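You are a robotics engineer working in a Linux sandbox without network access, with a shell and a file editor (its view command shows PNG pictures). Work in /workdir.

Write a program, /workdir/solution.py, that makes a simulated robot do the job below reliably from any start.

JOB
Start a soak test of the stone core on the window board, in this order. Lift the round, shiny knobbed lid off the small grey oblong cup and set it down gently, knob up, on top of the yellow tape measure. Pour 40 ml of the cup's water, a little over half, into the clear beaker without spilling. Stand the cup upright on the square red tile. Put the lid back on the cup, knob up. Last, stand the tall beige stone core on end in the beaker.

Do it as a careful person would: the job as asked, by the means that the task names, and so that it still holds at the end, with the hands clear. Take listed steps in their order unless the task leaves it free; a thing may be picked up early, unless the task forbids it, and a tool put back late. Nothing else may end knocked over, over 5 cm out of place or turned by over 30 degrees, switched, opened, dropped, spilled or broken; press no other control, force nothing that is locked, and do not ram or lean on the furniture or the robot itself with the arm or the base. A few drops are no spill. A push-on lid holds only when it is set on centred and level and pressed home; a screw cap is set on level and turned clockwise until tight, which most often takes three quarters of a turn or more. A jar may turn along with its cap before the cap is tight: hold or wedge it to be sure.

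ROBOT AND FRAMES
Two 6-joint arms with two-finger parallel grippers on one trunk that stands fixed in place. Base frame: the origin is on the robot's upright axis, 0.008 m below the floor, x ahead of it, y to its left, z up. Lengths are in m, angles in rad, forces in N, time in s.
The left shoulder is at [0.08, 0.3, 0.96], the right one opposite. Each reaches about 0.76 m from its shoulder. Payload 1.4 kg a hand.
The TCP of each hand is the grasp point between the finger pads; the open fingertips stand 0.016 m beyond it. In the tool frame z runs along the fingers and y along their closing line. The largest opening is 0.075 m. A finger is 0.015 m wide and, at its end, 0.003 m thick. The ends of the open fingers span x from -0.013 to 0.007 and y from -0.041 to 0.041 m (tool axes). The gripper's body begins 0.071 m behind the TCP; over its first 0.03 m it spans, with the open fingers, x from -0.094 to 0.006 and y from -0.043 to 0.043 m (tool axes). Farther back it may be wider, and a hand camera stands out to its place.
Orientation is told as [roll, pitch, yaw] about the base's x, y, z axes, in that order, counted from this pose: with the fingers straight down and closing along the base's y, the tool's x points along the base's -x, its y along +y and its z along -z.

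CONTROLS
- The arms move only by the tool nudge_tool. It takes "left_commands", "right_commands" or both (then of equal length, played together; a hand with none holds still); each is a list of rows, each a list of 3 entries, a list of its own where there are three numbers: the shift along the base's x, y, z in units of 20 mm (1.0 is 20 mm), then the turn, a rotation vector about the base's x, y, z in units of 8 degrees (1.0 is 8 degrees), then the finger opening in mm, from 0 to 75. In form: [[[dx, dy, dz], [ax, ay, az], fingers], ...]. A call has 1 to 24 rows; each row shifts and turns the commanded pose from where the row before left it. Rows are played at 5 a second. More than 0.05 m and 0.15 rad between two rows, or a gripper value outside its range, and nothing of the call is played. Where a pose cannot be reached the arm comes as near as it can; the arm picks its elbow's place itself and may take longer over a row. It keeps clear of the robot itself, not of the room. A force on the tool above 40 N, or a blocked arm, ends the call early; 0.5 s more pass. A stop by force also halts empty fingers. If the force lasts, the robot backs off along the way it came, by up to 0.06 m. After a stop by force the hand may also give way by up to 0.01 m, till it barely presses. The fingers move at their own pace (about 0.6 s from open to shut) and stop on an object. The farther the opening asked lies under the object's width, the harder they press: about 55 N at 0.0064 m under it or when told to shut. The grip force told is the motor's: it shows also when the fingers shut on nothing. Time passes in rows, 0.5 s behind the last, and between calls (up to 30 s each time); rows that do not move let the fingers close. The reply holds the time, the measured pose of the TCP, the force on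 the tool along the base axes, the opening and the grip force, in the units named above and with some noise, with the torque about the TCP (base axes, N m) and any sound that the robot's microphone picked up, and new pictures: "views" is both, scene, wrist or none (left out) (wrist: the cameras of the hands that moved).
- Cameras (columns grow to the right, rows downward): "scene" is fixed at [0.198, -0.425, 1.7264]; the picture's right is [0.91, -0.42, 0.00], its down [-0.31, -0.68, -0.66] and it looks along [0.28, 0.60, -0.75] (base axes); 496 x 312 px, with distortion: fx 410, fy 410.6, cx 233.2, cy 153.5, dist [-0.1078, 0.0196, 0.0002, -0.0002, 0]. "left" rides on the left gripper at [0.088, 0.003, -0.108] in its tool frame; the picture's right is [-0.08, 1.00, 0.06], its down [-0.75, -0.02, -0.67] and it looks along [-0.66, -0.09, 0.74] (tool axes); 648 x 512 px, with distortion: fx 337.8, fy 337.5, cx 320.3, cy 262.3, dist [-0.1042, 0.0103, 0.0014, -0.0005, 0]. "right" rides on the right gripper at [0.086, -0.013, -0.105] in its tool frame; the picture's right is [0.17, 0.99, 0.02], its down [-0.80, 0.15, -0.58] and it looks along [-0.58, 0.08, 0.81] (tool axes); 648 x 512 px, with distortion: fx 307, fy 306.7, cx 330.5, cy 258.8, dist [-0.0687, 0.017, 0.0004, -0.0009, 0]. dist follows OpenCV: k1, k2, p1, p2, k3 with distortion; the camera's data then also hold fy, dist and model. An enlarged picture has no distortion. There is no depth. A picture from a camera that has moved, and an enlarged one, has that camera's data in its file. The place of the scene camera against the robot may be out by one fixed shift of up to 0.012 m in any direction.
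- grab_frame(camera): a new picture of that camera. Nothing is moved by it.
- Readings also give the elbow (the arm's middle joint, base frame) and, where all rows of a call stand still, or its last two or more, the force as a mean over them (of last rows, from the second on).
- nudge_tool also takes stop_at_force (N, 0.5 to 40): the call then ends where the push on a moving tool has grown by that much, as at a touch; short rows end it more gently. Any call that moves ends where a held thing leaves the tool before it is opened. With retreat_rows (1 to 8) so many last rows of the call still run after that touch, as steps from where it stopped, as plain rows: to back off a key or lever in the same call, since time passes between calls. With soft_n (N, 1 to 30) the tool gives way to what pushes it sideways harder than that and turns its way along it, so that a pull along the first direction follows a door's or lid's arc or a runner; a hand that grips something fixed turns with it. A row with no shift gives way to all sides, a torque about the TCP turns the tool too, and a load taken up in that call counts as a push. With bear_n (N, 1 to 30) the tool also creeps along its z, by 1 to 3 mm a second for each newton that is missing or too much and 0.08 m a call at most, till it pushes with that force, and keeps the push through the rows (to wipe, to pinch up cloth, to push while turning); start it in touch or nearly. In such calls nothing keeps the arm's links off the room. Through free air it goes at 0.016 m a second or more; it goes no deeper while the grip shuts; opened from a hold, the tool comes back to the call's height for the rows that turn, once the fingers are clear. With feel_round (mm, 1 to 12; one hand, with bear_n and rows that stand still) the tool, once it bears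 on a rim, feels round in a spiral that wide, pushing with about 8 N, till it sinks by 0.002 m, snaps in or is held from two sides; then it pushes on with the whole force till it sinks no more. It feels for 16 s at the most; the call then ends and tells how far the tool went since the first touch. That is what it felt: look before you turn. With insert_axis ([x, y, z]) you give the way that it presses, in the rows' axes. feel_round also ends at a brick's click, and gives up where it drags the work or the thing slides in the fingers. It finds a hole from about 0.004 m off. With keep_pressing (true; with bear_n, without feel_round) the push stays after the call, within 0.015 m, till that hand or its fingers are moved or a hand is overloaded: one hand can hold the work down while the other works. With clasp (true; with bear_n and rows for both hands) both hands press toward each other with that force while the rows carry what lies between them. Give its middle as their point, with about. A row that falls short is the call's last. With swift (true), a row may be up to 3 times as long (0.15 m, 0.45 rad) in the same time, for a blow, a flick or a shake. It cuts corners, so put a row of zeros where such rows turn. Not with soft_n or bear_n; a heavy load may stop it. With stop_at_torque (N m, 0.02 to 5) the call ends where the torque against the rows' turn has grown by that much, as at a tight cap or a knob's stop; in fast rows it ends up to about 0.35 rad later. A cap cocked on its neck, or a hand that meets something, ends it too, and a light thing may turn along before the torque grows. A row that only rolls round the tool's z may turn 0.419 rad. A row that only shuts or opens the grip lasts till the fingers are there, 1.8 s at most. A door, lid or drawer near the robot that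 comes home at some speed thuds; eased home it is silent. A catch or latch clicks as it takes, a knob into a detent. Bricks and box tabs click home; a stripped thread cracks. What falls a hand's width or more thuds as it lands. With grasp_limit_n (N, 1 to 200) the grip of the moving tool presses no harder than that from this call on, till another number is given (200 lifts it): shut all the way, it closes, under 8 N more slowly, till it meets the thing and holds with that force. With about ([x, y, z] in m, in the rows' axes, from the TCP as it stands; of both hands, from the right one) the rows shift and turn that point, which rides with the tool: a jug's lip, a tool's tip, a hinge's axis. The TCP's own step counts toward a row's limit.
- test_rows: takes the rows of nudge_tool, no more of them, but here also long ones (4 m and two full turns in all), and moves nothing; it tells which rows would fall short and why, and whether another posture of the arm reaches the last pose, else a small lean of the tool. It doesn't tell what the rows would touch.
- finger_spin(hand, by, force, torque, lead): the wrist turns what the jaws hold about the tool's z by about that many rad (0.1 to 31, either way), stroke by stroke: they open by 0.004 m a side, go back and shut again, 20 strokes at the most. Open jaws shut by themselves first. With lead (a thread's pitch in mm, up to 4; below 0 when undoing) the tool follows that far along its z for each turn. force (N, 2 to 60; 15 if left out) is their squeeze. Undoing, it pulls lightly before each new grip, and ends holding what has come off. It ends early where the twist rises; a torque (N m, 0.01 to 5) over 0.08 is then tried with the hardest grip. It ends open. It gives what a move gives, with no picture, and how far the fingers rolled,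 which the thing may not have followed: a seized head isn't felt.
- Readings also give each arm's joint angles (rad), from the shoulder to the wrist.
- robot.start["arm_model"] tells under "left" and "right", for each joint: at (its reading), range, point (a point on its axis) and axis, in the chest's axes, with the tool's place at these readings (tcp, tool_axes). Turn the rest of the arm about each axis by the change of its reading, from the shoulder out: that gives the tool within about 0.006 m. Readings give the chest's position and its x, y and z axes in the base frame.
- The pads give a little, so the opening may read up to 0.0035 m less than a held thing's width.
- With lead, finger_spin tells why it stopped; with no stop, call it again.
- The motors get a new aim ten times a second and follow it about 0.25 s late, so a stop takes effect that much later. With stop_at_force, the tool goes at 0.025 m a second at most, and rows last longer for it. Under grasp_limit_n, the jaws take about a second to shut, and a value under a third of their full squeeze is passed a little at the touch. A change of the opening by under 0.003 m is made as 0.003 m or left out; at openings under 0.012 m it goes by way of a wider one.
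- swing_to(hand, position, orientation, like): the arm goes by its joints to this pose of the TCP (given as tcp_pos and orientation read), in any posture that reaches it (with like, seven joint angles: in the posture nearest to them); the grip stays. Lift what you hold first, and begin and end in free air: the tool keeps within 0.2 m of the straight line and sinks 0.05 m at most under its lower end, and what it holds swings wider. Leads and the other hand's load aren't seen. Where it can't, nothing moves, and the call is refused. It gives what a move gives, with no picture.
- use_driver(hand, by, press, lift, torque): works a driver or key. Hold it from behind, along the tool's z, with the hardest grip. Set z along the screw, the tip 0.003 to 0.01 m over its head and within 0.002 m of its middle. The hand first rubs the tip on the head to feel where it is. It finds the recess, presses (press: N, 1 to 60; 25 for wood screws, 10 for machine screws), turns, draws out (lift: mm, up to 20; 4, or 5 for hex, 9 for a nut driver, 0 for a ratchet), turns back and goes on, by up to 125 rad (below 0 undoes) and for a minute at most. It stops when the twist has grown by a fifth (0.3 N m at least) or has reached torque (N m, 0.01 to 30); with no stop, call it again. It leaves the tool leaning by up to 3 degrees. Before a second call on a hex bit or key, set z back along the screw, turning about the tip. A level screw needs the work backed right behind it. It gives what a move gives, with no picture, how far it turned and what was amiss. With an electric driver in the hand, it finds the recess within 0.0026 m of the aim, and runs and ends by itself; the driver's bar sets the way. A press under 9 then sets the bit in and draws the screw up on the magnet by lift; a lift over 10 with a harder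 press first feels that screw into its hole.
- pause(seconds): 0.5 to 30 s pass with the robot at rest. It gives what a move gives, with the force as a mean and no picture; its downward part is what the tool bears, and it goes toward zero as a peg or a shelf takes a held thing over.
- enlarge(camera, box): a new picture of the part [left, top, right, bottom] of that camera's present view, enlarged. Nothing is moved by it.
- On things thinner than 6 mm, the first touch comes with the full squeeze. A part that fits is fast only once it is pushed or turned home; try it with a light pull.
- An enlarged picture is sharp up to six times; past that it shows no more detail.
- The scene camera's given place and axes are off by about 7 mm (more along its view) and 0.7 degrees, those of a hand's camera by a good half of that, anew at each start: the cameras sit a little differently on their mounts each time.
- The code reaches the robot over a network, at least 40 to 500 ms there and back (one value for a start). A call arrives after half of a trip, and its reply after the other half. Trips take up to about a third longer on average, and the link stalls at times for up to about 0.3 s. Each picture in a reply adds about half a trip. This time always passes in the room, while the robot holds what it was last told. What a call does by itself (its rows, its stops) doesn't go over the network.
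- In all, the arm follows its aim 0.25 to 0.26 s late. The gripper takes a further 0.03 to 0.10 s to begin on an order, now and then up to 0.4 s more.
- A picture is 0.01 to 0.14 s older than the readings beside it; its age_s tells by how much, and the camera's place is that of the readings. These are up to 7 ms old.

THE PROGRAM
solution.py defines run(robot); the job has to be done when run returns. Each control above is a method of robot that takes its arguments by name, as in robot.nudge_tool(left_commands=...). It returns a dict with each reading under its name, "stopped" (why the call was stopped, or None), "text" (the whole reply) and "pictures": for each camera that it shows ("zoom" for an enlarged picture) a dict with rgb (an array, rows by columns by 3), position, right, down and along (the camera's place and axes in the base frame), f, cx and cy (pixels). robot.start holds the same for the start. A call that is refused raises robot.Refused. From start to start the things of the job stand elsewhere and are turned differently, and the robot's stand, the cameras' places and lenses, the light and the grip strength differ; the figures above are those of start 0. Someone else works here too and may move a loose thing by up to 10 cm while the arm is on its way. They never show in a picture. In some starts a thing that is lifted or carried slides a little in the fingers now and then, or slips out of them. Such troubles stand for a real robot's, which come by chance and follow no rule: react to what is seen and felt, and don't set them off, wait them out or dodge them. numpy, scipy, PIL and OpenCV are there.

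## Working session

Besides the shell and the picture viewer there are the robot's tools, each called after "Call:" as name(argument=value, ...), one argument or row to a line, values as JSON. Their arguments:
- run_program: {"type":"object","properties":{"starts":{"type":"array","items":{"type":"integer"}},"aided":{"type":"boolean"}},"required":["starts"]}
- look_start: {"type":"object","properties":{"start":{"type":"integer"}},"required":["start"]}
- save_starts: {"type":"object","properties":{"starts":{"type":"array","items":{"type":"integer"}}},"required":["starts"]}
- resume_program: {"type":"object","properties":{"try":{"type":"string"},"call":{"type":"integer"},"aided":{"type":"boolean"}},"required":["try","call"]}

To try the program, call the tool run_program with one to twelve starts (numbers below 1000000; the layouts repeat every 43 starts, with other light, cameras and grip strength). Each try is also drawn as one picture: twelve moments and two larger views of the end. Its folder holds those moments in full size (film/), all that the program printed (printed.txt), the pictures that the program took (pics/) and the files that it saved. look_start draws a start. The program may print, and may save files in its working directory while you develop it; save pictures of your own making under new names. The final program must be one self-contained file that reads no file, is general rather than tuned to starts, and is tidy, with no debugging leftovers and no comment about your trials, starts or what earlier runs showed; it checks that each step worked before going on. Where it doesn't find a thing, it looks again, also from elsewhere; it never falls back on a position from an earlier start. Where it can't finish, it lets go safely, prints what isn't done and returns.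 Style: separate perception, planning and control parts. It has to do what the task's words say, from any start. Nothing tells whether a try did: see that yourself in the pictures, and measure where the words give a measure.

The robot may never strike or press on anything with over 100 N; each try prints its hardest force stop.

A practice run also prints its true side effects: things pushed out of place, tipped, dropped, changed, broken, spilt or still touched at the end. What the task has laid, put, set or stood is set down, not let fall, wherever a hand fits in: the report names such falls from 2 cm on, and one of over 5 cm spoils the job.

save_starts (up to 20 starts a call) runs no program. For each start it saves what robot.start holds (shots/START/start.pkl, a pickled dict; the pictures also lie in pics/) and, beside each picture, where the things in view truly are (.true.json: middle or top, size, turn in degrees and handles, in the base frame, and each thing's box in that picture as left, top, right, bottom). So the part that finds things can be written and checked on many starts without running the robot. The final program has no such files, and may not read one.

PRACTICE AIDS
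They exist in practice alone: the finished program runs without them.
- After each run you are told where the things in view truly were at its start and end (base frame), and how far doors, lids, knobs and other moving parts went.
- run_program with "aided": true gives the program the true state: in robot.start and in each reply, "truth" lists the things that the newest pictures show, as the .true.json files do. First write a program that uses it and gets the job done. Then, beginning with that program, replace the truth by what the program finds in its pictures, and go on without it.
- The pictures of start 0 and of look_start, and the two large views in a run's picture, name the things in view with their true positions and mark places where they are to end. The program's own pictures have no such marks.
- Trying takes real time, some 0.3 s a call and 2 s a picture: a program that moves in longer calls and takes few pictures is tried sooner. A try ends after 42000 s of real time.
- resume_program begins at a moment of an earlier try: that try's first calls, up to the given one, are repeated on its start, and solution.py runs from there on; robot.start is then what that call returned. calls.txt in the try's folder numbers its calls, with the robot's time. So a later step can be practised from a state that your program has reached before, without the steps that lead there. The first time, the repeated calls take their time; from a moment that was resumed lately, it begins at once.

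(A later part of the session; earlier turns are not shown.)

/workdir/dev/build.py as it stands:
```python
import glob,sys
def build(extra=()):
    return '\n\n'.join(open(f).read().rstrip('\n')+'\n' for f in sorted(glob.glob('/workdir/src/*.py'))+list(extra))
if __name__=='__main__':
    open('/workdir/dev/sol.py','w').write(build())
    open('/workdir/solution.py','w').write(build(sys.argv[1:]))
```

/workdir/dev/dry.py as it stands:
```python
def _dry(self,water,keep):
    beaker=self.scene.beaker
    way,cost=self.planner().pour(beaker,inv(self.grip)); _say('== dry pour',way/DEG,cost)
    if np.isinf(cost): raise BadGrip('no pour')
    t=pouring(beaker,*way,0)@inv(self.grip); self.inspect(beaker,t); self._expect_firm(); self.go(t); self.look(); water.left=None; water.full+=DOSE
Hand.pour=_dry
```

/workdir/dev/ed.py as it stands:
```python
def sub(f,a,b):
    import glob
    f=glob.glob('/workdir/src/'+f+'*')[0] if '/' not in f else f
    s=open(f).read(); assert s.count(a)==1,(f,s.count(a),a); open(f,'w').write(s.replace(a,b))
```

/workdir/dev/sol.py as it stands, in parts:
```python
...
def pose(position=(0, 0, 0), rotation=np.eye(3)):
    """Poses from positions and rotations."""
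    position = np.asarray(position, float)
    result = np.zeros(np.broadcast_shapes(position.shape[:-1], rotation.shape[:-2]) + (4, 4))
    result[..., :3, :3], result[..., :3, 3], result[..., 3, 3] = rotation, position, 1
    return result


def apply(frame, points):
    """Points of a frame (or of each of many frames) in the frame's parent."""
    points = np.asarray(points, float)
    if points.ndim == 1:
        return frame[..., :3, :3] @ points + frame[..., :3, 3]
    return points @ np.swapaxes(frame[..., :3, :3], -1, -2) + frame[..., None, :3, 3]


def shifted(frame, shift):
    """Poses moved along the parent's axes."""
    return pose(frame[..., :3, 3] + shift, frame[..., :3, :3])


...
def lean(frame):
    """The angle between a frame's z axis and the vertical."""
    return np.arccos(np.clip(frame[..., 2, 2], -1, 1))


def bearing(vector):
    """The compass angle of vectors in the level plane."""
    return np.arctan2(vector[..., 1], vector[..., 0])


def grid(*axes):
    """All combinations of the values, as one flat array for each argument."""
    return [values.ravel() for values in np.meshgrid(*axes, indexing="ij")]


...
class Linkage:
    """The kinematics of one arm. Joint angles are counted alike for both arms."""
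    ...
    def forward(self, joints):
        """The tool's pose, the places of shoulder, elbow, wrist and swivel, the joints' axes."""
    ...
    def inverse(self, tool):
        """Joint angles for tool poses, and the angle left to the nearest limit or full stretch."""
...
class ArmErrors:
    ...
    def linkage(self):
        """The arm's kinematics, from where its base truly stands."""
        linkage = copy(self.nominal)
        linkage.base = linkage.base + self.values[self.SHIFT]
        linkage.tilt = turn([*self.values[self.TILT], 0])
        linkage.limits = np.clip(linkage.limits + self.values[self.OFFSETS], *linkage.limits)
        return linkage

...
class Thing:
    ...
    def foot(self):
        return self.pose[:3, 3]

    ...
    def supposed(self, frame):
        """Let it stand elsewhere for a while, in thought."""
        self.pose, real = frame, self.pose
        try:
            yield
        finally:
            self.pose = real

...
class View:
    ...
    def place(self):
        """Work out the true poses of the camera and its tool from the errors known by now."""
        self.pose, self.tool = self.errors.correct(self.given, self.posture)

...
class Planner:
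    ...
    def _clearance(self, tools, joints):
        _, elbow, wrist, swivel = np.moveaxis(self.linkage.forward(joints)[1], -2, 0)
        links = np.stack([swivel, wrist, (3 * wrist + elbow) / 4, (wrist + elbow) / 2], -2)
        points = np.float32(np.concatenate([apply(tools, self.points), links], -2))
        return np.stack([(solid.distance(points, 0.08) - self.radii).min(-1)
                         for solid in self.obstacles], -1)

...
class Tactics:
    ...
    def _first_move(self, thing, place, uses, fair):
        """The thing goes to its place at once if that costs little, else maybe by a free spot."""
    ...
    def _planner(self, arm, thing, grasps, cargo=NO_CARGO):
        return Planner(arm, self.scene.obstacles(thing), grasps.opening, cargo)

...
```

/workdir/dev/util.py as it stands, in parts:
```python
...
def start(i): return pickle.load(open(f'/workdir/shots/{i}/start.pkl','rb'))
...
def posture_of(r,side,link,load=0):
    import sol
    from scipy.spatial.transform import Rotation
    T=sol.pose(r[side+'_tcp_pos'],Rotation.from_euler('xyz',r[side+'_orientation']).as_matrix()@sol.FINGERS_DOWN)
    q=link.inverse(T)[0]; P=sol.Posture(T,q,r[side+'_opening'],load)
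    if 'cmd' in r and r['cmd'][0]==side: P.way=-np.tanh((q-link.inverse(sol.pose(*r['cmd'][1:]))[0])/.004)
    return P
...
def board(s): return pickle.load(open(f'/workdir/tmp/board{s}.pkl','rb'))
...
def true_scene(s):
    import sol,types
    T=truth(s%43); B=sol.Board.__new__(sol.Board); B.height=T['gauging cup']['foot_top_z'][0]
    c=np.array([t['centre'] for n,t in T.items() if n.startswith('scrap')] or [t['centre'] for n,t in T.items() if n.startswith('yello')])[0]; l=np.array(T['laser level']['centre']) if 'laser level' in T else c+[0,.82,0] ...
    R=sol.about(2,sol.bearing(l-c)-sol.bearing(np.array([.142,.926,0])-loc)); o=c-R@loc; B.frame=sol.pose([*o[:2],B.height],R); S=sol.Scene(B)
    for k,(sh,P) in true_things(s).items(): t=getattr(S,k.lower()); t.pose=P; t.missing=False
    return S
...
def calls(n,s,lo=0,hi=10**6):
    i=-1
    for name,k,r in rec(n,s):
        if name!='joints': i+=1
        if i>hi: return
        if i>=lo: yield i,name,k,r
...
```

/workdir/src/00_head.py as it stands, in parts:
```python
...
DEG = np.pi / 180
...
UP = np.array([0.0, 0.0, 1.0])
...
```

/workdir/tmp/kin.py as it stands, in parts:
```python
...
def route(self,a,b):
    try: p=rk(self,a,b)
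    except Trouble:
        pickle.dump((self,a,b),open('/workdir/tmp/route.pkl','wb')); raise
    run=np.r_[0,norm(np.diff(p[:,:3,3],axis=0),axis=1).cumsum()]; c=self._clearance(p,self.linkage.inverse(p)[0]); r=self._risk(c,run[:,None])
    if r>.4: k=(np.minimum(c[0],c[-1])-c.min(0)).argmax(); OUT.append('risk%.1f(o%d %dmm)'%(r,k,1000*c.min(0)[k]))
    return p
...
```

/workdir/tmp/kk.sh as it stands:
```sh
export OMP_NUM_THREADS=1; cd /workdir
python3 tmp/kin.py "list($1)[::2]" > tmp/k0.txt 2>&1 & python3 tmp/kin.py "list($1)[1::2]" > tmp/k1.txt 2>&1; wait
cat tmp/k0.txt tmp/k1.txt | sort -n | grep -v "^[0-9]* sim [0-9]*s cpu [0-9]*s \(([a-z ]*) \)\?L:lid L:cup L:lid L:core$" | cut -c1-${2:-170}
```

```bash
cd /workdir && cat > tmp/e.py <<'E'
import sys; sys.path.insert(0,'/workdir/dev')
from ed import sub
sub('50','''            with core.supposed(pose()):
                freed = self._first_move(thing, place, uses, fair)

            def afterwards():
                planner, hold = self._planner(freed.arm, thing, freed.grasps), freed.hold
                return freed.cost + planner.hold(hold.frame[None], hold.grasp[None]).cost
''','''            with core.supposed(shifted(core.pose, -UP)):
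                freed = self._first_move(thing, place, uses, fair)

            def afterwards():
                planner, hold = self._planner(freed.arm, thing, freed.grasps), freed.hold
                if norm(core.foot - freed.place.point) < 0.1:
                    return np.inf
                return freed.cost + planner.hold(hold.frame[None], hold.grasp[None]).cost
''')
sub('50','''        points = apply(board.frame, np.column_stack(
            grid(np.arange(0.07, 0.22, 0.02), np.arange(min(ends) + 0.05, max(ends), 0.02), 0)))
        points = np.r_[[[*thing.foot[:2], board.height]], points]
''','''        own = np.clip(apply(inv(board.frame), thing.foot), [0.07, 0, 0], [0.2, 1, 0])
        others = grid(np.arange(0.07, 0.22, 0.02), np.arange(min(ends) + 0.05, max(ends), 0.02), 0)
        points = apply(board.frame, np.r_[[own], np.column_stack(others)])
''')
E
python3 tmp/e.py && python3 dev/build.py dev/spy.py dev/dry.py && time bash tmp/kk.sh "range(33)"
```

```text
1 sim 206s cpu 6s L:lid R:cup L:cup L:lid L:core
3 sim 187s cpu 6s L:lid L:cup* L:cup L:lid L:core
5 sim 211s cpu 6s L:lid R:cup L:cup L:lid L:core
6 sim 246s cpu 6s L:lid R:cup L:cup L:lid R:core L:core
8 sim 205s cpu 6s L:lid R:cup L:cup L:lid L:core
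11 sim 248s cpu 6s L:lid R:cup L:cup L:lid R:core L:core
12 sim 162s cpu 4s L:lid L:cup L:lid L:core risk0.9(o12 11mm) risk1.0(o12 12mm)
13 sim 181s cpu 6s L:lid L:core risk0.7(o6 30mm) L:cup L:lid L:core
17 sim 213s cpu 6s L:lid R:cup L:cup L:lid L:core Trouble: there is no clear way for the hand
23 sim 207s cpu 6s L:lid R:cup* L:cup L:lid L:core
25 sim 205s cpu 6s L:lid R:cup L:cup L:lid L:core
28 sim 210s cpu 6s L:lid R:cup L:cup L:lid L:core
29 sim 196s cpu 4s R:lid L:cup L:lid R:core
real	1m25.825s
user	2m32.349s
sys	0m15.057s
```

```bash
cd /workdir && cat > tmp/p7.py <<'E'
import sys; sys.path.insert(0,'/workdir/dev')
from util import *; import sol; from sol import *
np.set_printoptions(precision=3,suppress=True,linewidth=200)
P,a,b=pickle.load(open('tmp/route.pkl','rb'))
for T in (a,b):
    j,sp=P.linkage.inverse(T); print(T[:3,3],180-lean(T)/DEG,bearing(T[:3,2])/DEG,j,sp); print(P._clearance(T,j))
E
OMP_NUM_THREADS=1 python3 tmp/kin.py "[17]"; python3 tmp/p7.py
```

```text
17 sim 213s cpu 6s L:lid R:cup L:cup L:lid L:core Trouble: there is no clear way for the hand
[ 0.63  -0.053  1.016] 79.99999999999999 -6.00000000000001 [-0.682  0.816  1.143 -0.181 -0.568 -0.113] 0.3014126829510648
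[0.025 0.04  0.04  0.04  0.04  0.04  0.04  0.04  0.037 0.04  0.04  0.04  0.04 ]
[0.378 0.104 0.95 ] 79.99999999999999 -16.098388272988426 [-0.737 -0.14   2.776 -0.872 -0.449 -0.085] 0.2781655554648821
[0.038 0.04  0.04  0.04  0.04  0.04  0.04  0.04  0.04  0.04  0.04  0.04  0.009]
```

```bash
cd /workdir && time bash tmp/kk.sh "[100*k+s for k in (1,2) for s in range(33)]" 200 | grep -v "L:lid R:cup L:cup L:lid L:core$"
```

```text
103 sim 187s cpu 7s (core moved) L:lid L:cup* L:cup L:lid L:core
111 sim 240s cpu 6s (core moved) L:lid R:core R:cup L:cup L:lid L:core
112 sim 187s cpu 5s (cup moved) R:lid L:cup L:lid L:core risk0.9(o12 11mm) risk1.0(o12 12mm)
113 sim 183s cpu 6s (tape measure moved) L:lid L:core L:cup L:lid L:core
117 sim 47s cpu 6s (cup moved) L:lid Trouble: there is no place to look from Trouble: there is no place to look from Trouble: there is no place to look from Trouble: there is no place to look from Tro
123 sim 208s cpu 6s (cup moved) L:lid R:cup* L:cup L:lid L:core
129 sim 189s cpu 5s (core moved) R:lid L:cup L:lid L:core
203 sim 187s cpu 6s (tape measure moved) L:lid L:cup* L:cup L:lid L:core
209 sim 159s cpu 5s (beaker moved) L:lid L:cup L:lid L:core Trouble: there is no place to look from Trouble: there is no place to look from Trouble: there is no place to look from Trouble: there is no
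211 sim 248s cpu 6s (cup moved) L:lid R:cup L:cup L:lid R:core L:core
212 sim 187s cpu 4s (cup moved) R:lid L:cup L:lid L:core risk0.9(o12 11mm) risk1.0(o12 12mm)
223 sim 207s cpu 6s (tape measure moved) L:lid R:cup* L:cup L:lid L:core
229 sim 188s cpu 5s (core moved) R:lid L:cup L:lid L:core
232 sim 207s cpu 6s (beaker moved) L:lid R:cup* L:cup L:lid L:core
real	2m52.767s
user	5m4.777s
sys	0m29.244s
```

Call:
run_program(
  starts=[3,5,13,17,23,29],
  aided=true,
)

```text
start 3: the program ran to its end; ended at 104 s after 59 calls; force stops 0; side effects: none; picture: runs/012_start3/film.png
truly, at the start (base frame, m): plug middle [0.545, 0.077, 0.963], turned 87.0 degrees; tape measure middle [0.447, 0.041, 0.902], turned 22.0 degrees; gauging cup middle [0.545, 0.077, 0.912], turned 87.0 degrees; test beaker middle [0.42, 0.247, 0.92], turned -151.0 degrees; lifted quarry tile middle [0.439, 0.467, 0.885], turned 180.0 degrees; stone core middle [0.579, -0.026, 0.947], turned -7.0 degrees; yellow card middle [0.405, -0.095, 0.876], its own corners [[0.377, -0.07, 0.875], [0.382, -0.124, 0.875], [0.432, -0.12, 0.875], [0.427, -0.065, 0.875]], 100% lying open; scrap of red barrier tape middle [0.507, -0.139, 0.88], its own corners [[0.427, -0.14, 0.875], [0.444, -0.188, 0.879], [0.588, -0.138, 0.877], [0.572, -0.091, 0.875]], 81% lying open; laser level middle [0.425, 0.677, 0.995], turned -99.0 degrees; offcut of red cord middle [0.404, 0.771, 0.88]
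truly, at the end (base frame, m): plug middle [0.443, 0.043, 0.943], turned 57.0 degrees; tape measure middle [0.447, 0.041, 0.902], turned 22.0 degrees; gauging cup middle [0.545, 0.077, 0.912], turned 87.0 degrees; test beaker middle [0.42, 0.247, 0.92], turned -151.0 degrees; lifted quarry tile middle [0.439, 0.467, 0.885], turned 180.0 degrees; stone core middle [0.579, -0.026, 0.947], turned -7.0 degrees; laser level head middle [0.43, 0.676, 1.03], turned to 0.0 degrees (shut 0.0, open 360.0); laser level middle [0.425, 0.677, 0.995], turned -99.0 degrees; yellow card middle [0.405, -0.095, 0.876], its own corners [[0.377, -0.07, 0.875], [0.382, -0.124, 0.875], [0.432, -0.12, 0.875], [0.427, -0.065, 0.875]], 100% lying open
truly, parts that move: front window right casement turns from 0 (shut) to 75 (open) degrees: 0 at the start, 0 to 0 on the way, 0 at the end; tape measure hook slides from 0 (shut) to 73 (open) mm: -0 at the start, -0 to -0 on the way, -0 at the end; laser level head turns from 0 (shut) to 360 (open) degrees: 0 at the start, 0 to 0 on the way, 0 at the end
Done: find the things
Done: set the lid on the tape measure
Trouble: the left arm stopped: stopped in row 5 (left hand): the arm was blocked; the commanded pose is now the measured one
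Trouble: the left arm stopped: stopped in row 4 (left hand): the arm was blocked; the commanded pose is now the measured one
Trouble: the left arm stopped: stopped in row 4 (left hand): the arm was blocked (forearm on something outside); the commanded pose is now the measured one
Trouble: the left arm stopped: stopped in row 4 (left hand): the arm was blocked; the commanded pose is now the measured one
Trouble: the left arm stopped: stopped in row 4 (left hand): the arm was blocked (forearm on something outside); the commanded pose is now the measured one
Trouble: the left arm stopped: stopped in row 4 (left hand): the arm was blocked; the commanded pose is now the measured one
Trouble: the left arm stopped: stopped in row 4 (left hand): the arm was blocked; the commanded pose is now the measured one
Trouble: the left arm stopped: stopped in row 4 (left hand): the arm was blocked; the commanded pose is now the measured one
NOT done: pour 40 ml into the beaker and stand the cup on the tile
NOT done: put the lid back on the cup
NOT done: stand the core in the beaker
NOT done: check that all still stands in its place

start 5: the program ran to its end; ended at 245 s after 170 calls; force stops 0; side effects: none; picture: runs/012_start5/film.png
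truly, at the start (base frame, m): plug middle [0.42, -0.052, 0.953], turned 55.0 degrees; tape measure middle [0.412, 0.109, 0.892], turned -178.0 degrees; gauging cup middle [0.42, -0.052, 0.902], turned 55.0 degrees; test beaker middle [0.541, 0.081, 0.91], turned -155.0 degrees; lifted quarry tile middle [0.49, 0.391, 0.875], turned 40.0 degrees; stone core middle [0.549, -0.102, 0.937], turned -70.0 degrees; yellow card middle [0.362, -0.142, 0.866], its own corners [[0.339, -0.113, 0.865], [0.335, -0.167, 0.865], [0.384, -0.172, 0.865], [0.389, -0.117, 0.865]], 100% lying open; scrap of red barrier tape middle [0.455, -0.203, 0.871], its own corners [[0.376, -0.19, 0.865], [0.384, -0.241, 0.869], [0.535, -0.216, 0.867], [0.527, -0.167, 0.865]], 81% lying open; tape measure hook middle [0.371, 0.107, 0.877], slid to -0.0 (shut 0.0, open 0.071); laser level middle [0.515, 0.615, 0.986], turned -109.0 degrees
truly, at the end (base frame, m): plug middle [0.489, 0.39, 0.973], turned 116.0 degrees; tape measure middle [0.412, 0.108, 0.892], turned -178.0 degrees; gauging cup middle [0.49, 0.392, 0.922], turned 10.0 degrees; test beaker middle [0.54, 0.08, 0.91], turned -155.0 degrees; lifted quarry tile middle [0.49, 0.391, 0.875], turned 40.0 degrees; stone core middle [0.538, 0.078, 0.941], turned -101.0 degrees; laser level head middle [0.52, 0.613, 1.02], turned to 0.0 degrees (shut 0.0, open 360.0); laser level middle [0.515, 0.615, 0.986], turned -109.0 degrees; yellow card middle [0.362, -0.142, 0.866], its own corners [[0.339, -0.113, 0.865], [0.335, -0.167, 0.865], [0.384, -0.172, 0.865], [0.389, -0.117, 0.865]], 100% lying open; scrap of red barrier tape middle [0.455, -0.203, 0.871], its own corners [[0.376, -0.19, 0.865], [0.384, -0.241, 0.869], [0.535,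 -0.216, 0.867], [0.527, -0.167, 0.865]], 81% lying open; tape measure hook middle [0.372, 0.106, 0.877], slid to -0.0 (shut 0.0, open 0.071); offcut of red cord middle [0.499, 0.71, 0.87]
truly, parts that move: tape measure hook slides from 0 (shut) to 71 (open) mm: -0 at the start, -0 to -0 on the way, -0 at the end; laser level head turns from 0 (shut) to 360 (open) degrees: 0 at the start, 0 to 0 on the way, 0 at the end; laser level power button slides from 0 (shut) to 3 (open) mm: -0 at the start, -0 to -0 on the way, -0 at the end; front window right casement turns from 0 (shut) to 75 (open) degrees: 0 at the start, 0 to 0 on the way, 0 at the end
Done: find the things
Done: set the lid on the tape measure
Trouble: the cup has slid in the fingers
Poured 40.0 ml of 110.6 ml.
Done: pour 40 ml into the beaker and stand the cup on the tile
Done: put the lid back on the cup
Done: stand the core in the beaker
Done: check that all still stands in its place

start 13: the program ran to its end; ended at 294 s after 172 calls; force stops 0; side effects: none; picture: runs/012_start13/film.png
truly, at the start (base frame, m): plug middle [0.543, 0.042, 0.947], turned 6.0 degrees; tape measure middle [0.414, 0.128, 0.885], turned 177.0 degrees; gauging cup middle [0.543, 0.042, 0.896], turned 6.0 degrees; test beaker middle [0.514, 0.296, 0.904], turned 28.0 degrees; lifted quarry tile middle [0.442, 0.425, 0.869], turned -88.0 degrees; stone core middle [0.53, -0.037, 0.931], turned -164.0 degrees; tape measure hook middle [0.374, 0.131, 0.871], slid to -0.0 (shut 0.0, open 0.07); laser level middle [0.434, 0.658, 0.979], turned -100.0 degrees; yellow card middle [0.396, -0.113, 0.86], its own corners [[0.369, -0.088, 0.859], [0.373, -0.143, 0.859], [0.423, -0.139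, 0.859], [0.419, -0.084, 0.859]], 100% lying open; scrap of red barrier tape middle [0.498, -0.16, 0.864], its own corners [[0.417, -0.159, 0.859], [0.433, -0.208, 0.863], [0.578, -0.161, 0.861], [0.563, -0.113, 0.859]], 81% lying open
truly, at the end (base frame, m): plug middle [0.441, 0.426, 0.967], turned 26.0 degrees; tape measure middle [0.414, 0.128, 0.885], turned 177.0 degrees; gauging cup middle [0.442, 0.425, 0.916], turned 30.0 degrees; test beaker middle [0.514, 0.296, 0.904], turned 28.0 degrees; lifted quarry tile middle [0.442, 0.425, 0.869], turned -88.0 degrees; stone core middle [0.518, 0.298, 0.935], turned -124.0 degrees; laser level head middle [0.439, 0.657, 1.014], turned to 0.0 degrees (shut 0.0, open 360.0); laser level middle [0.434, 0.658, 0.979], turned -100.0 degrees; yellow card middle [0.396, -0.113, 0.86], its own corners [[0.369, -0.088, 0.859], [0.373, -0.143, 0.859], [0.423, -0.139, 0.859], [0.419, -0.084, 0.859]], 100% lying open; scrap of red barrier tape middle [0.498, -0.16, 0.864], its own corners [[0.417, -0.159, 0.859], [0.433, -0.208, 0.863], [0.578, -0.161, 0.861], [0.563, -0.113, 0.859]], 81% lying open
truly, parts that move: tape measure hook slides from 0 (shut) to 70 (open) mm: -0 at the start, -0 to -0 on the way, -0 at the end; laser level head turns from 0 (shut) to 360 (open) degrees: 0 at the start, 0 to 0 on the way, 0 at the end; front window right casement turns from 0 (shut) to 75 (open) degrees: 0 at the start, 0 to 0 on the way, 0 at the end; laser level power button slides from 0 (shut) to 3 (open) mm: -0 at the start, -0 to -0 on the way, -0 at the end; front window left casement turns from 0 (shut) to 75 (open) degrees: 0 at the start, 0 to 0 on the way, 0 at the end
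Done: find the things
Done: set the lid on the tape measure
Poured 38.4 ml of 110.6 ml.
Done: pour 40 ml into the beaker and stand the cup on the tile
Done: put the lid back on the cup
Trouble: the hand can't bring the core to its place
Trouble: the hand can't bring the core to its place
Done: stand the core in the beaker
Done: check that all still stands in its place

start 17: the program ran to its end; ended at 255 s after 118 calls; force stops 0; side effects: none; picture: runs/012_start17/film.png
truly, at the start (base frame, m): plug middle [0.478, -0.09, 0.951], turned 42.0 degrees; tape measure middle [0.517, 0.047, 0.889], turned -179.0 degrees; gauging cup middle [0.478, -0.09, 0.9], turned 42.0 degrees; test beaker middle [0.584, 0.149, 0.907], turned 166.0 degrees; lifted quarry tile middle [0.605, 0.333, 0.872], turned 112.0 degrees; stone core middle [0.63, -0.053, 0.935], turned 94.0 degrees; yellow card middle [0.469, -0.194, 0.863], its own corners [[0.447, -0.164, 0.862], [0.442, -0.219, 0.862], [0.492, -0.223, 0.862], [0.497, -0.168, 0.862]], 100% lying open; scrap of red barrier tape middle [0.563, -0.255, 0.868], its own corners [[0.483, -0.242, 0.862], [0.492, -0.293, 0.866], [0.642, -0.268, 0.864], [0.635, -0.219, 0.862]], 81% lying open; tape measure hook middle [0.476, 0.046, 0.874], slid to -0.0 (shut 0.0, open 0.071); laser level middle [0.624, 0.563, 0.983], turned -109.0 degrees; laser level head middle [0.628, 0.562, 1.017], turned to 0.0 degrees (shut 0.0, open 360.0)
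truly, at the end (base frame, m): plug middle [0.515, 0.049, 0.929], turned 51.0 degrees; tape measure middle [0.517, 0.047, 0.889], turned -179.0 degrees; gauging cup middle [0.478, -0.09, 0.9], turned 42.0 degrees; test beaker middle [0.584, 0.149, 0.907], turned 166.0 degrees; lifted quarry tile middle [0.605, 0.333, 0.872], turned 112.0 degrees; stone core middle [0.63, -0.053, 0.935], turned 94.0 degrees; yellow card middle [0.469, -0.194, 0.863], its own corners [[0.447, -0.164, 0.862], [0.442, -0.219, 0.862], [0.492, -0.223, 0.862], [0.497, -0.168, 0.862]], 100% lying open; tape measure hook middle [0.476, 0.046, 0.874], slid to -0.0 (shut 0.0, open 0.071); laser level power button middle [0.56, 0.585, 0.904], slid to -0.0 (shut 0.0, open 0.003); scrap of red barrier tape middle [0.563, -0.255, 0.868], its own corners [[0.483, -0.242, 0.862], [0.492, -0.293, 0.866], [0.642, -0.268, 0.864], [0.635, -0.219, 0.862]], 81% lying open; laser level head middle [0.628, 0.562, 1.017], turned to 0.0 degrees (shut 0.0, open 360.0); laser level middle [0.624, 0.563, 0.983], turned -109.0 degrees
truly, parts that move: tape measure hook slides from 0 (shut) to 71 (open) mm: -0 at the start, -0 to -0 on the way, -0 at the end; laser level head turns from 0 (shut) to 360 (open) degrees: 0 at the start, 0 to 0 on the way, 0 at the end; laser level power button slides from 0 (shut) to 3 (open) mm: -0 at the start, -0 to -0 on the way, -0 at the end
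Done: find the things
Done: set the lid on the tape measure
Trouble: the cup isn't where it was
Trouble: the cup isn't where it was
Trouble: the cup isn't where it was
Trouble: the cup isn't where it was
Trouble: the cup isn't where it was
Trouble: the cup isn't where it was
Trouble: the cup isn't where it was
Trouble: the cup isn't where it was
NOT done: pour 40 ml into the beaker and stand the cup on the tile
NOT done: put the lid back on the cup
NOT done: stand the core in the beaker
NOT done: check that all still stands in its place

start 23: the program ran to its end; ended at 299 s after 187 calls; force stops 0; side effects: none; picture: runs/012_start23/film.png
truly, at the start (base frame, m): plug middle [0.541, -0.007, 0.95], turned -91.0 degrees; tape measure middle [0.575, 0.121, 0.888], turned -14.0 degrees; gauging cup middle [0.541, -0.007, 0.899], turned -91.0 degrees; test beaker middle [0.539, 0.23, 0.907], turned -39.0 degrees; lifted quarry tile middle [0.613, 0.45, 0.871], turned 4.0 degrees; stone core middle [0.663, -0.053, 0.934], turned 103.0 degrees; yellow card middle [0.498, -0.113, 0.862], its own corners [[0.474, -0.085, 0.862], [0.472, -0.14, 0.862], [0.522, -0.142, 0.862], [0.524, -0.087, 0.862]], 100% lying open; scrap of red barrier tape middle [0.594, -0.17, 0.867], its own corners [[0.514, -0.161, 0.862], [0.525, -0.211, 0.866], [0.674, -0.179, 0.864], [0.664, -0.131, 0.862]], 81% lying open; laser level middle [0.616, 0.65, 0.982], turned -106.0 degrees; laser level head middle [0.621, 0.648, 1.016], turned to 0.0 degrees (shut 0.0, open 360.0)
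truly, at the end (base frame, m): plug middle [0.616, 0.448, 0.97], turned -42.0 degrees; tape measure middle [0.576, 0.121, 0.888], turned -14.0 degrees; gauging cup middle [0.616, 0.45, 0.919], turned 39.0 degrees; test beaker middle [0.539, 0.23, 0.907], turned -39.0 degrees; lifted quarry tile middle [0.613, 0.45, 0.871], turned 4.0 degrees; stone core middle [0.542, 0.23, 0.938], turned 124.0 degrees; laser level head middle [0.621, 0.648, 1.016], turned to 0.0 degrees (shut 0.0, open 360.0); laser level middle [0.616, 0.65, 0.982], turned -106.0 degrees
truly, parts that move: laser level head turns from 0 (shut) to 360 (open) degrees: 0 at the start, 0 to 0 on the way, 0 at the end; laser level power button slides from 0 (shut) to 3 (open) mm: -0 at the start, -0 to -0 on the way, -0 at the end
Done: find the things
Done: set the lid on the tape measure
Trouble: the cup isn't where it was
Trouble: the cup isn't where it was
Trouble: the cup isn't where it was
Trouble: the right arm stopped: stopped in row 9 (right hand): the arm was blocked; the commanded pose is now the measured one
Trouble: the right arm stopped: stopped in row 4 (right hand): the arm was blocked; the commanded pose is now the measured one
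Trouble: the right arm stopped: stopped in row 3 (right hand): the arm was blocked; the commanded pose is now the measured one
Poured 40.0 ml of 111.3 ml.
Done: pour 40 ml into the beaker and stand the cup on the tile
Done: put the lid back on the cup
Done: stand the core in the beaker
Done: check that all still stands in its place

start 29: the program ran to its end; ended at 135 s after 93 calls; force stops 0; side effects: none; picture: runs/012_start29/film.png
truly, at the start (base frame, m): plug middle [0.618, -0.089, 0.957], turned -179.0 degrees; tape measure middle [0.567, -0.003, 0.895], turned -175.0 degrees; gauging cup middle [0.618, -0.089, 0.906], turned -179.0 degrees; test beaker middle [0.574, 0.158, 0.913], turned -146.0 degrees; lifted quarry tile middle [0.651, 0.344, 0.878], turned 28.0 degrees; stone core middle [0.71, -0.023, 0.941], turned -150.0 degrees; yellow card middle [0.55, -0.175, 0.869], its own corners [[0.527, -0.147, 0.868], [0.524, -0.201, 0.868], [0.574, -0.204, 0.868], [0.577, -0.149, 0.868]], 100% lying open; scrap of red barrier tape middle [0.646, -0.233, 0.874], its own corners [[0.565, -0.223, 0.868], [0.576, -0.274, 0.872], [0.725, -0.244, 0.87], [0.716, -0.195, 0.868]], 81% lying open; tape measure hook middle [0.526, -0.007, 0.881], slid to -0.0 (shut 0.0, open 0.073); laser level middle [0.68, 0.586, 0.989], turned -107.0 degrees
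truly, at the end (base frame, m): plug middle [0.618, -0.089, 0.957], turned -179.0 degrees; tape measure middle [0.567, -0.003, 0.895], turned -175.0 degrees; gauging cup middle [0.618, -0.089, 0.906], turned -179.0 degrees; test beaker middle [0.574, 0.158, 0.913], turned -146.0 degrees; lifted quarry tile middle [0.651, 0.344, 0.878], turned 28.0 degrees; stone core middle [0.71, -0.023, 0.941], turned -150.0 degrees; yellow card middle [0.55, -0.175, 0.869], its own corners [[0.527, -0.147, 0.868], [0.524, -0.201, 0.868], [0.574, -0.204, 0.868], [0.577, -0.149, 0.868]], 100% lying open; scrap of red barrier tape middle [0.646, -0.233, 0.874], its own corners [[0.565, -0.223, 0.868], [0.576, -0.274, 0.872], [0.725, -0.244, 0.87], [0.716, -0.195, 0.868]], 81% lying open; tape measure hook middle [0.526, -0.007, 0.881], slid to -0.0 (shut 0.0, open 0.073)
truly, parts that move: tape measure hook slides from 0 (shut) to 73 (open) mm: -0 at the start, -0 to -0 on the way, -0 at the end
Done: find the things
Trouble: the right hand's camera doesn't show the board
Trouble: the right hand's camera doesn't show the board
Trouble: the right hand's camera doesn't show the board
Trouble: the right hand's camera doesn't show the board
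Trouble: the right hand's camera doesn't show the board
Trouble: the right hand's camera doesn't show the board
Trouble: the right hand's camera doesn't show the board
Trouble: the right hand's camera doesn't show the board
NOT done: set the lid on the tape measure
NOT done: pour 40 ml into the beaker and stand the cup on the tile
NOT done: put the lid back on the cup
NOT done: stand the core in the beaker
NOT done: check that all still stands in its place
```

```bash
cd /workdir && sed -n '/== move left cup/,$p' runs/012_start3/trace.txt | head -40 | cut -c1-220; echo; grep -n -B14 -A3 STOPPED runs/012_start23/trace.txt | head -60 | cut -c1-220
```

```text
[39 62s] == move left cup to spot pitch 40 cost 11.9
[39 62s] >> left take cup cpu 13
[40 67s]    mv l 11 at [504 119 998] err [-12.3  -0.8   8. ] [ 0.5  1.2 -0.2] open 18.6
[41 67s]      align True [-0.8 -0.6  1. ] [-0.1  0.2  0. ]
[41 67s]    look +lid 100/73 [-0.4  1.  -0.4] +cup 89/88 [-0.7  0.7 -0.7] +tape 53/53 [-0.4  0.7 -0.2] +core 55/95 [ 0.1  1.6 -0.6]
[41 67s]      vs truth lid [-12  -3   2] cup [-11  -4   2] tape [-13  -3   2] core [-12  -4   2]
[42 68s] !! STOPPED stopped in row 5 (left hand): the arm was blocked; the commanded pose is now the measured one ['time_s: 68.3', 'the left forearm leant on something, up to 20 N', 'stops so far: 1', 'stopped in row 5 (
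[42 68s] !! TROUBLE in take the left arm stopped: stopped in row 5 (left hand): the arm was blocked; the commanded pose is now the measured one
[42 68s] >> left back_off cpu 14
[43 70s]    mv l 6 at [ 497  139 1032] err [-0.7 -2.3 -0.7] [ 0.2 -0.1  0.1] open 18.6
[43 70s] == move left cup to spot pitch 40 cost 12.0
[43 70s] >> left take cup cpu 15
[44 73s] !! STOPPED stopped in row 4 (left hand): the arm was blocked; the commanded pose is now the measured one ['time_s: 72.8', 'the left forearm leant on something, up to 24 N', 'stops so far: 2', 'stopped in row 4 (
[44 73s] !! TROUBLE in take the left arm stopped: stopped in row 4 (left hand): the arm was blocked; the commanded pose is now the measured one
[44 73s] >> left back_off cpu 15
[45 74s]    mv l 4 at [ 499  141 1036] err [ 0.4 -1.4 -0.7] [-0.1 -0.1 -0.1] open 18.6
[45 74s] == move left cup to spot pitch 40 cost 12.0
[45 74s] >> left take cup cpu 16
[46 77s] !! STOPPED stopped in row 4 (left hand): the arm was blocked (forearm on something outside); the commanded pose is now the measured one ['time_s: 76.8', 'the left forearm leant on something, up to 15 N', 'stops 
[46 77s] !! TROUBLE in take the left arm stopped: stopped in row 4 (left hand): the arm was blocked (forearm on something outside); the commanded pose is now the measured one
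[46 77s] >> left back_off cpu 16
[47 78s]    mv l 4 at [ 500  143 1039] err [ 0.4 -1.7 -0.1] [ 0.4 -0.2 -0.2] open 18.6
[47 78s] == move left cup to spot pitch 40 cost 12.0
[47 78s] >> left take cup cpu 18
[48 81s] !! STOPPED stopped in row 4 (left hand): the arm was blocked; the commanded pose is now the measured one ['time_s: 80.8', 'the left forearm leant on something, up to 25 N', 'stops so far: 4', 'stopped in row 4 (
[48 81s] !! TROUBLE in take the left arm stopped: stopped in row 4 (left hand): the arm was blocked; the commanded pose is now the measured one
[48 81s] >> left back_off cpu 18
[49 82s]    mv l 4 at [ 499  139 1039] err [-1.7 -1.  -2.1] [ 0.3  0.6 -0.3] open 18.6
[49 82s] == move left cup to spot pitch 40 cost 12.0
[49 82s] >> left take cup cpu 19
[50 85s] !! STOPPED stopped in row 4 (left hand): the arm was blocked (forearm on something outside); the commanded pose is now the measured one ['time_s: 84.7', 'the left forearm leant on something, up to 12 N', 'stops 
[50 85s] !! TROUBLE in take the left arm stopped: stopped in row 4 (left hand): the arm was blocked (forearm on something outside); the commanded pose is now the measured one
[50 85s] >> left back_off cpu 19
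[51 86s]    mv l 3 at [ 500  139 1038] err [ 1.1 -1.8 -1.2] [ 0.1 -0.3  0. ] open 18.6
[51 86s] == move left cup to spot pitch 40 cost 12.0
[51 86s] >> left take cup cpu 20
[52 89s] !! STOPPED stopped in row 4 (left hand): the arm was blocked; the commanded pose is now the measured one ['time_s: 88.7', 'the left forearm leant on something, up to 24 N', 'stops so far: 6', 'stopped in row 4 (
[52 89s] !! TROUBLE in take the left arm stopped: stopped in row 4 (left hand): the arm was blocked; the commanded pose is now the measured one
[52 89s] >> left back_off cpu 20
[53 90s]    mv l 4 at [ 502  140 1040] err [ 0.9 -0.3 -1. ] [ 0.1 -0.2 -0.1] open 18.6

106-[72 128s] !! TROUBLE in inspect the cup isn't where it was
107-[72 128s] !! TROUBLE in take the cup isn't where it was
108-[72 128s] >> right back_off cpu 23
109-[73 131s]    mv r 8 at [ 405   44 1023] err [-65.   93.3 -80.1] [-14.9   8.   97.4] open 16.8
110-[74 135s]    mv r 20 at [ 200 -460 1000] err [  9.2 118.3 -75.1] [ 36.1 -24.1  97.9] open 16.8
111-[75 140s]    mv l 12 at [ 347  177 1084] err [ 0.7  0.2 -0.1] [-0.2  0.3  0.3] open 32.5
112-[76 140s]    look +lid 100/86 [ 0.4 -0.2 -0.5] +tape 48/83 [2.6 1.1 0. ] +core 77/80 [ 0.2 -0.6 -0.3] +beak 86/92 [ 0.3 -0.3  0.1]
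113-[76 140s]      vs truth lid [-3  6  1] cup [-4  5  1] tape [-5  5  2] core [-3  5  1] beak [-4  6  1]
114-[77 144s]    mv l 8 at [ 419  301 1058] err [ 2.5 -0.2  0.3] [-0.  0. -0.] open 32.5
115-[78 144s]    look +lid 36/79 [-1.4 -0.1 -0.1] .tape 26/65 [1.7 1.8 0.1] +beak 90/94 [ 0.2  0.1 -0.1]
116-[78 144s]      vs truth lid [-3  6  1] beak [-4  6  1] tile [-6  7  2]
117-[78 144s] == move right cup to spot pitch 50 cost 10.6
118-[79 148s]    mv l 9 at [ 229  440 1040] err [ 1.4  0.4 -0.2] [-0.1 -0.1 -0. ] open 32.5
119-[79 148s] >> right take cup cpu 27
120:[80 151s] !! STOPPED stopped in row 9 (right hand): the arm was blocked; the commanded pose is now the measured one ['time_s: 150.7', 'the right forearm leant on something, up to 16 N', 'stops so far: 1', 'stopped in
121-[80 151s] !! TROUBLE in take the right arm stopped: stopped in row 9 (right hand): the arm was blocked; the commanded pose is now the measured one
122-[80 151s] >> right back_off cpu 27
123-[81 153s]    mv r 7 at [ 392 -238  973] err [-32.   11.5  -7.8] [-0.8  8.   2.4] open 16.8
124-[81 153s] == move right cup to spot pitch 50 cost 10.6
125-[81 153s] >> right take cup cpu 28
126:[82 155s] !! STOPPED stopped in row 4 (right hand): the arm was blocked; the commanded pose is now the measured one ['time_s: 155.0', 'the right forearm leant on something, up to 32 N', 'stops so far: 2', 'stopped in
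127-[82 155s] !! TROUBLE in take the right arm stopped: stopped in row 4 (right hand): the arm was blocked; the commanded pose is now the measured one
128-[82 155s] >> right back_off cpu 28
129-[83 157s]    mv r 5 at [ 387 -226  989] err [-3.2  1.1 -1.1] [0.  0.6 0.3] open 16.8
130-[83 157s] == move right cup to spot pitch 50 cost 10.6
131-[83 157s] >> right take cup cpu 29
132:[84 159s] !! STOPPED stopped in row 3 (right hand): the arm was blocked; the commanded pose is now the measured one ['time_s: 158.9', 'the right forearm leant on something, up to 21 N', 'stops so far: 3', 'stopped in
133-[84 159s] !! TROUBLE in take the right arm stopped: stopped in row 3 (right hand): the arm was blocked; the commanded pose is now the measured one
134-[84 159s] >> right back_off cpu 29
135-[85 160s]    mv r 4 at [ 391 -225 1001] err [-0.4  0.5  2.2] [ 0.1 -0.1 -0. ] open 16.8
```

View /workdir/runs/012_start3/film.png

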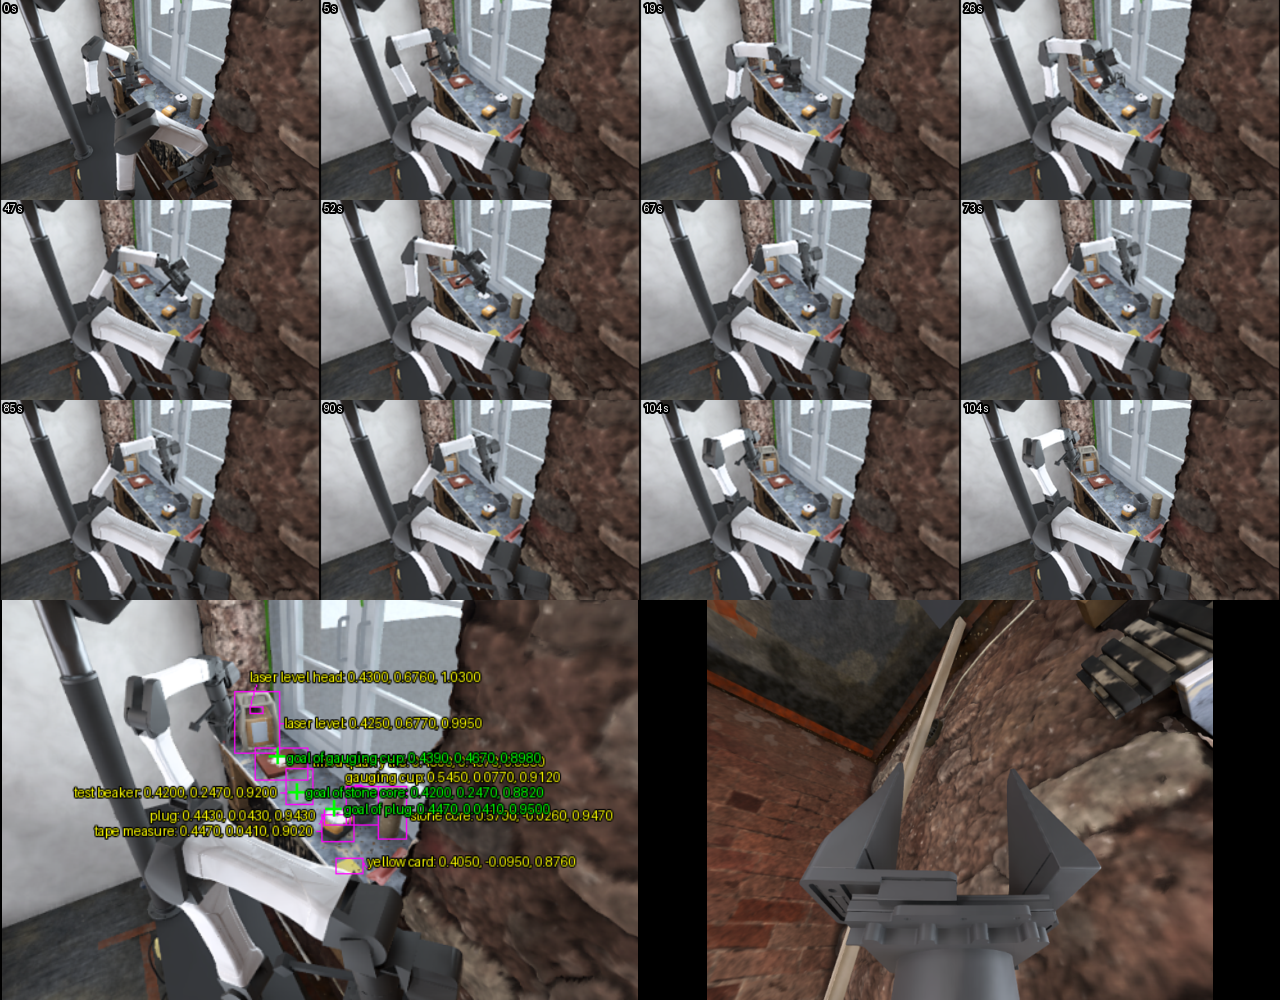

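```bash
cd /workdir && cat > tmp/p8.py <<'E'
import sys; sys.path.insert(0,'/workdir/dev')
from util import *; import sol; from sol import *
np.set_printoptions(precision=3,suppress=True,linewidth=200)
n,s,side=int(sys.argv[1]),int(sys.argv[2]),sys.argv[3]
S=true_scene(s); L=Linkage(start(s%43),side)
for i,name,k,r in calls(n,s):
    if r.get('stopped'):
        P=posture_of(r,side,L); T,pl,_=L.forward(P.joints); B=inv(S.board.frame)
        print(i,P.joints,'elbow,wrist,swivel,tcp',*apply(B,np.r_[pl[1:],[T[:3,3]]]),r[side+'_wrist_force'])
E
python3 tmp/p8.py 12 3 left; python3 tmp/p8.py 12 23 right; sed -n 60,110p runs/012_start23/trace.txt | cut -c1-200
```

```text
42 [-0.263  0.64   0.958  1.234  0.644  1.33 ] elbow,wrist,swivel,tcp [-0.092  0.523  0.297] [0.138 0.436 0.35 ] [0.159 0.428 0.28 ] [0.172 0.353 0.125] [1.2, 0.6, 0.8]
44 [-0.215  0.65   0.828  1.371  0.653  1.375] elbow,wrist,swivel,tcp [-0.087  0.53   0.295] [0.139 0.457 0.378] [0.16  0.45  0.307] [0.175 0.375 0.153] [2.5, 1.0, 1.9]
46 [-0.207  0.643  0.831  1.364  0.659  1.384] elbow,wrist,swivel,tcp [-0.088  0.532  0.297] [0.138 0.46  0.38 ] [0.16  0.454 0.309] [0.177 0.377 0.156] [0.4, 0.1, 1.0]
48 [-0.218  0.654  0.811  1.376  0.654  1.375] elbow,wrist,swivel,tcp [-0.087  0.53   0.295] [0.139 0.456 0.38 ] [0.159 0.449 0.31 ] [0.175 0.373 0.156] [0.4, 1.0, 0.0]
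50 [-0.208  0.658  0.79   1.398  0.656  1.391] elbow,wrist,swivel,tcp [-0.086  0.531  0.294] [0.139 0.46  0.384] [0.16  0.453 0.313] [0.176 0.377 0.159] [2.9, 0.5, 1.9]
52 [-0.215  0.647  0.817  1.364  0.652  1.383] elbow,wrist,swivel,tcp [-0.088  0.531  0.296] [0.138 0.457 0.381] [0.159 0.45  0.311] [0.178 0.374 0.158] [-0.6, 0.1, 0.2]
54 [-0.216  0.648  0.827  1.36   0.654  1.382] elbow,wrist,swivel,tcp [-0.088  0.53   0.296] [0.138 0.456 0.379] [0.16  0.45  0.308] [0.177 0.374 0.155] [2.2, 0.3, 1.8]
56 [-0.217  0.65   0.827  1.363  0.657  1.378] elbow,wrist,swivel,tcp [-0.088  0.53   0.295] [0.139 0.456 0.378] [0.16  0.449 0.308] [0.176 0.373 0.154] [1.0, -0.1, 0.6]
80 [ 0.099  0.384  1.584  1.257 -0.535 -1.295] elbow,wrist,swivel,tcp [-0.269 -0.025  0.344] [-0.022  0.007  0.304] [-0.028  0.006  0.23 ] [-0.06   0.051  0.067] [5.0, -0.3, 1.4]
82 [ 0.103  0.355  1.47   1.354 -0.51  -1.133] elbow,wrist,swivel,tcp [-0.276 -0.025  0.346] [-0.026  0.008  0.343] [-0.029  0.007  0.269] [-0.06   0.05   0.105] [3.6, -0.4, 1.6]
84 [ 0.099  0.347  1.405  1.376 -0.491 -1.033] elbow,wrist,swivel,tcp [-0.278 -0.026  0.347] [-0.028  0.006  0.362] [-0.027  0.006  0.288] [-0.053  0.048  0.123] [1.3, -0.3, 0.8]
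[50 76s] >> right inspect cup cpu 15
[51 78s]    mv r 4 at [458  45 979] err [ -67.5  125.4 -103.9] [-4.9  8.2 93.2] open 16.8
[52 78s]      align False [0. 0. 0.] [0. 0. 0.]
[52 78s]    look +beak 59/70 [0.1 0.5 1.2] ?tile 88/81 [2.7 9.1 0.8]
[52 78s]      vs truth beak [-4  7  2]
[52 78s] !! TROUBLE in inspect the cup isn't where it was
[52 78s] !! TROUBLE in take the cup isn't where it was
[52 78s] >> right back_off cpu 15
[53 80s]    mv r 8 at [ 405   44 1024] err [-66.3 127.1 -97.1] [-4.8  7.3 93.5] open 16.8
[54 85s]    mv r 20 at [ 200 -460 1000] err [-44.8 130.3 -94.7] [ 42.1 -32.1  81.6] open 16.8
[55 89s]    mv l 12 at [ 374  220 1084] err [ 0.4 -1.   0.3] [-0.   0.3  0.2] open 32.5
[56 89s]      align True [0.5 0.2 0.7] [-0.1 -0.1  0.1]
[56 89s]    look +lid 100/89 [-1.6 -0.4 -0.3] +tape 50/89 [ 1.8  1.6 -0.1] +core 80/86 [ 0.5 -0.3 -0.1] +beak 85/94 [ 0.1 -1.3  0.1]
[56 89s]      vs truth lid [-4  6  1] cup [-4  5  1] tape [-5  5  2] core [-4  6  1] beak [-4  6  1]
[57 94s]    mv l 8 at [ 413  297 1118] err [ 1.1 -0.9  0.2] [-0.2 -0.1 -0.2] open 32.5
[58 94s]    look +lid 83/84 [-0.6  0.2 -0.1] +tape 35/78 [ 1.6  2.3 -0. ] +beak 88/94 [ 0.1  0.1 -0.2]
[58 94s]      vs truth lid [-4  6  2] tape [-5  5  2] beak [-4  6  1] tile [-6  7  2]
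[58 94s] == move right cup to spot pitch 50 cost 10.6
[59 98s]    mv l 10 at [ 230  440 1039] err [ 1.7 -1.  -0.1] [-0.1 -0.1  0. ] open 32.5
[59 98s] >> right take cup cpu 19
[60 102s]    mv r 21 at [485  51 975] err [-64.8 112.9 -86.6] [-7.7 15.5 93.9] open 16.8
[61 102s]    look +beak 89/80 [-0.5  0.4  0.3] +tile 100/76 [-0.1 -0.8  0.1]
[61 102s]      vs truth beak [-4  7  1] tile [-6  6  2]
[61 102s] >> right inspect cup cpu 19
[62 104s]    mv r 4 at [458  45 978] err [-67.2 111.1 -98.1] [-8.8  8.6 94.9] open 16.8
[63 104s]      align False [0. 0. 0.] [0. 0. 0.]
[63 104s]    look +beak 63/79 [-0.1 -0.3  1.2] +tile 86/77 [1.5 4.7 0.8]
[63 104s]      vs truth beak [-4  6  2] tile [-4 11  3]
[63 104s] !! TROUBLE in inspect the cup isn't where it was
[63 104s] !! TROUBLE in take the cup isn't where it was
[63 104s] >> right back_off cpu 20
[64 107s]    mv r 8 at [ 405   44 1023] err [-66.7 115.1 -91.7] [-8.4  7.7 94.9] open 16.8
[65 111s]    mv r 20 at [ 200 -460 1000] err [-25.2 123.3 -87.3] [ 39.7 -29.2  87.2] open 16.8
[66 115s]    mv l 12 at [ 374  219 1084] err [-1.5 -1.5  1.1] [-0.3  0.1 -0. ] open 32.5
[67 115s]    look +lid 100/86 [ 0.7 -0.  -0.4] +tape 49/86 [ 2.5  1.4 -0. ] +core 80/88 [ 0.4  0.  -0.1] +beak 85/92 [ 0.2 -0.1  0. ]
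[67 115s]      vs truth lid [-4  6  1] cup [-4  5  1] tape [-5  5  2] core [-4  6  1] beak [-4  6  1]
[67 115s] == move right cup to spot pitch 50 cost 10.5
[68 122s]    mv l 12 at [ 229  439 1040] err [2.1 0.9 1.4] [ 0.5 -0.4 -0.1] open 32.5
[68 122s] >> right take cup cpu 22
[69 126s]    mv r 21 at [485  51 975] err [-65.   91.6 -75.9] [-14.1  16.6  96.4] open 16.8
[70 126s]    look .tape 27/52 [-2.   0.  -0.3] +beak 92/80 [0.2 1.  0.2] ?tile 100/70 [-0.9 -3.7 -0.1]
[70 126s]      vs truth beak [-4  7  1]
[70 126s] >> right inspect cup cpu 23
[71 128s]    mv r 4 at [459  45 978] err [-66.2  91.8 -84.8] [-15.    8.7  97.4] open 16.8
[72 128s]    look +beak 70/85 [-0.2 -0.9  0.6]
[72 128s]      vs truth beak [-4  6  1]
[72 128s] !! TROUBLE in inspect the cup isn't where it was
[72 128s] !! TROUBLE in take the cup isn't where it was
[72 128s] >> right back_off cpu 23
[73 131s]    mv r 8 at [ 405   44 1023] err [-65.   93.3 -80.1] [-14.9   8.   97.4] open 16.8
[74 135s]    mv r 20 at [ 200 -460 1000] err [  9.2 118.3 -75.1] [ 36.1 -24.1  97.9] open 16.8
```

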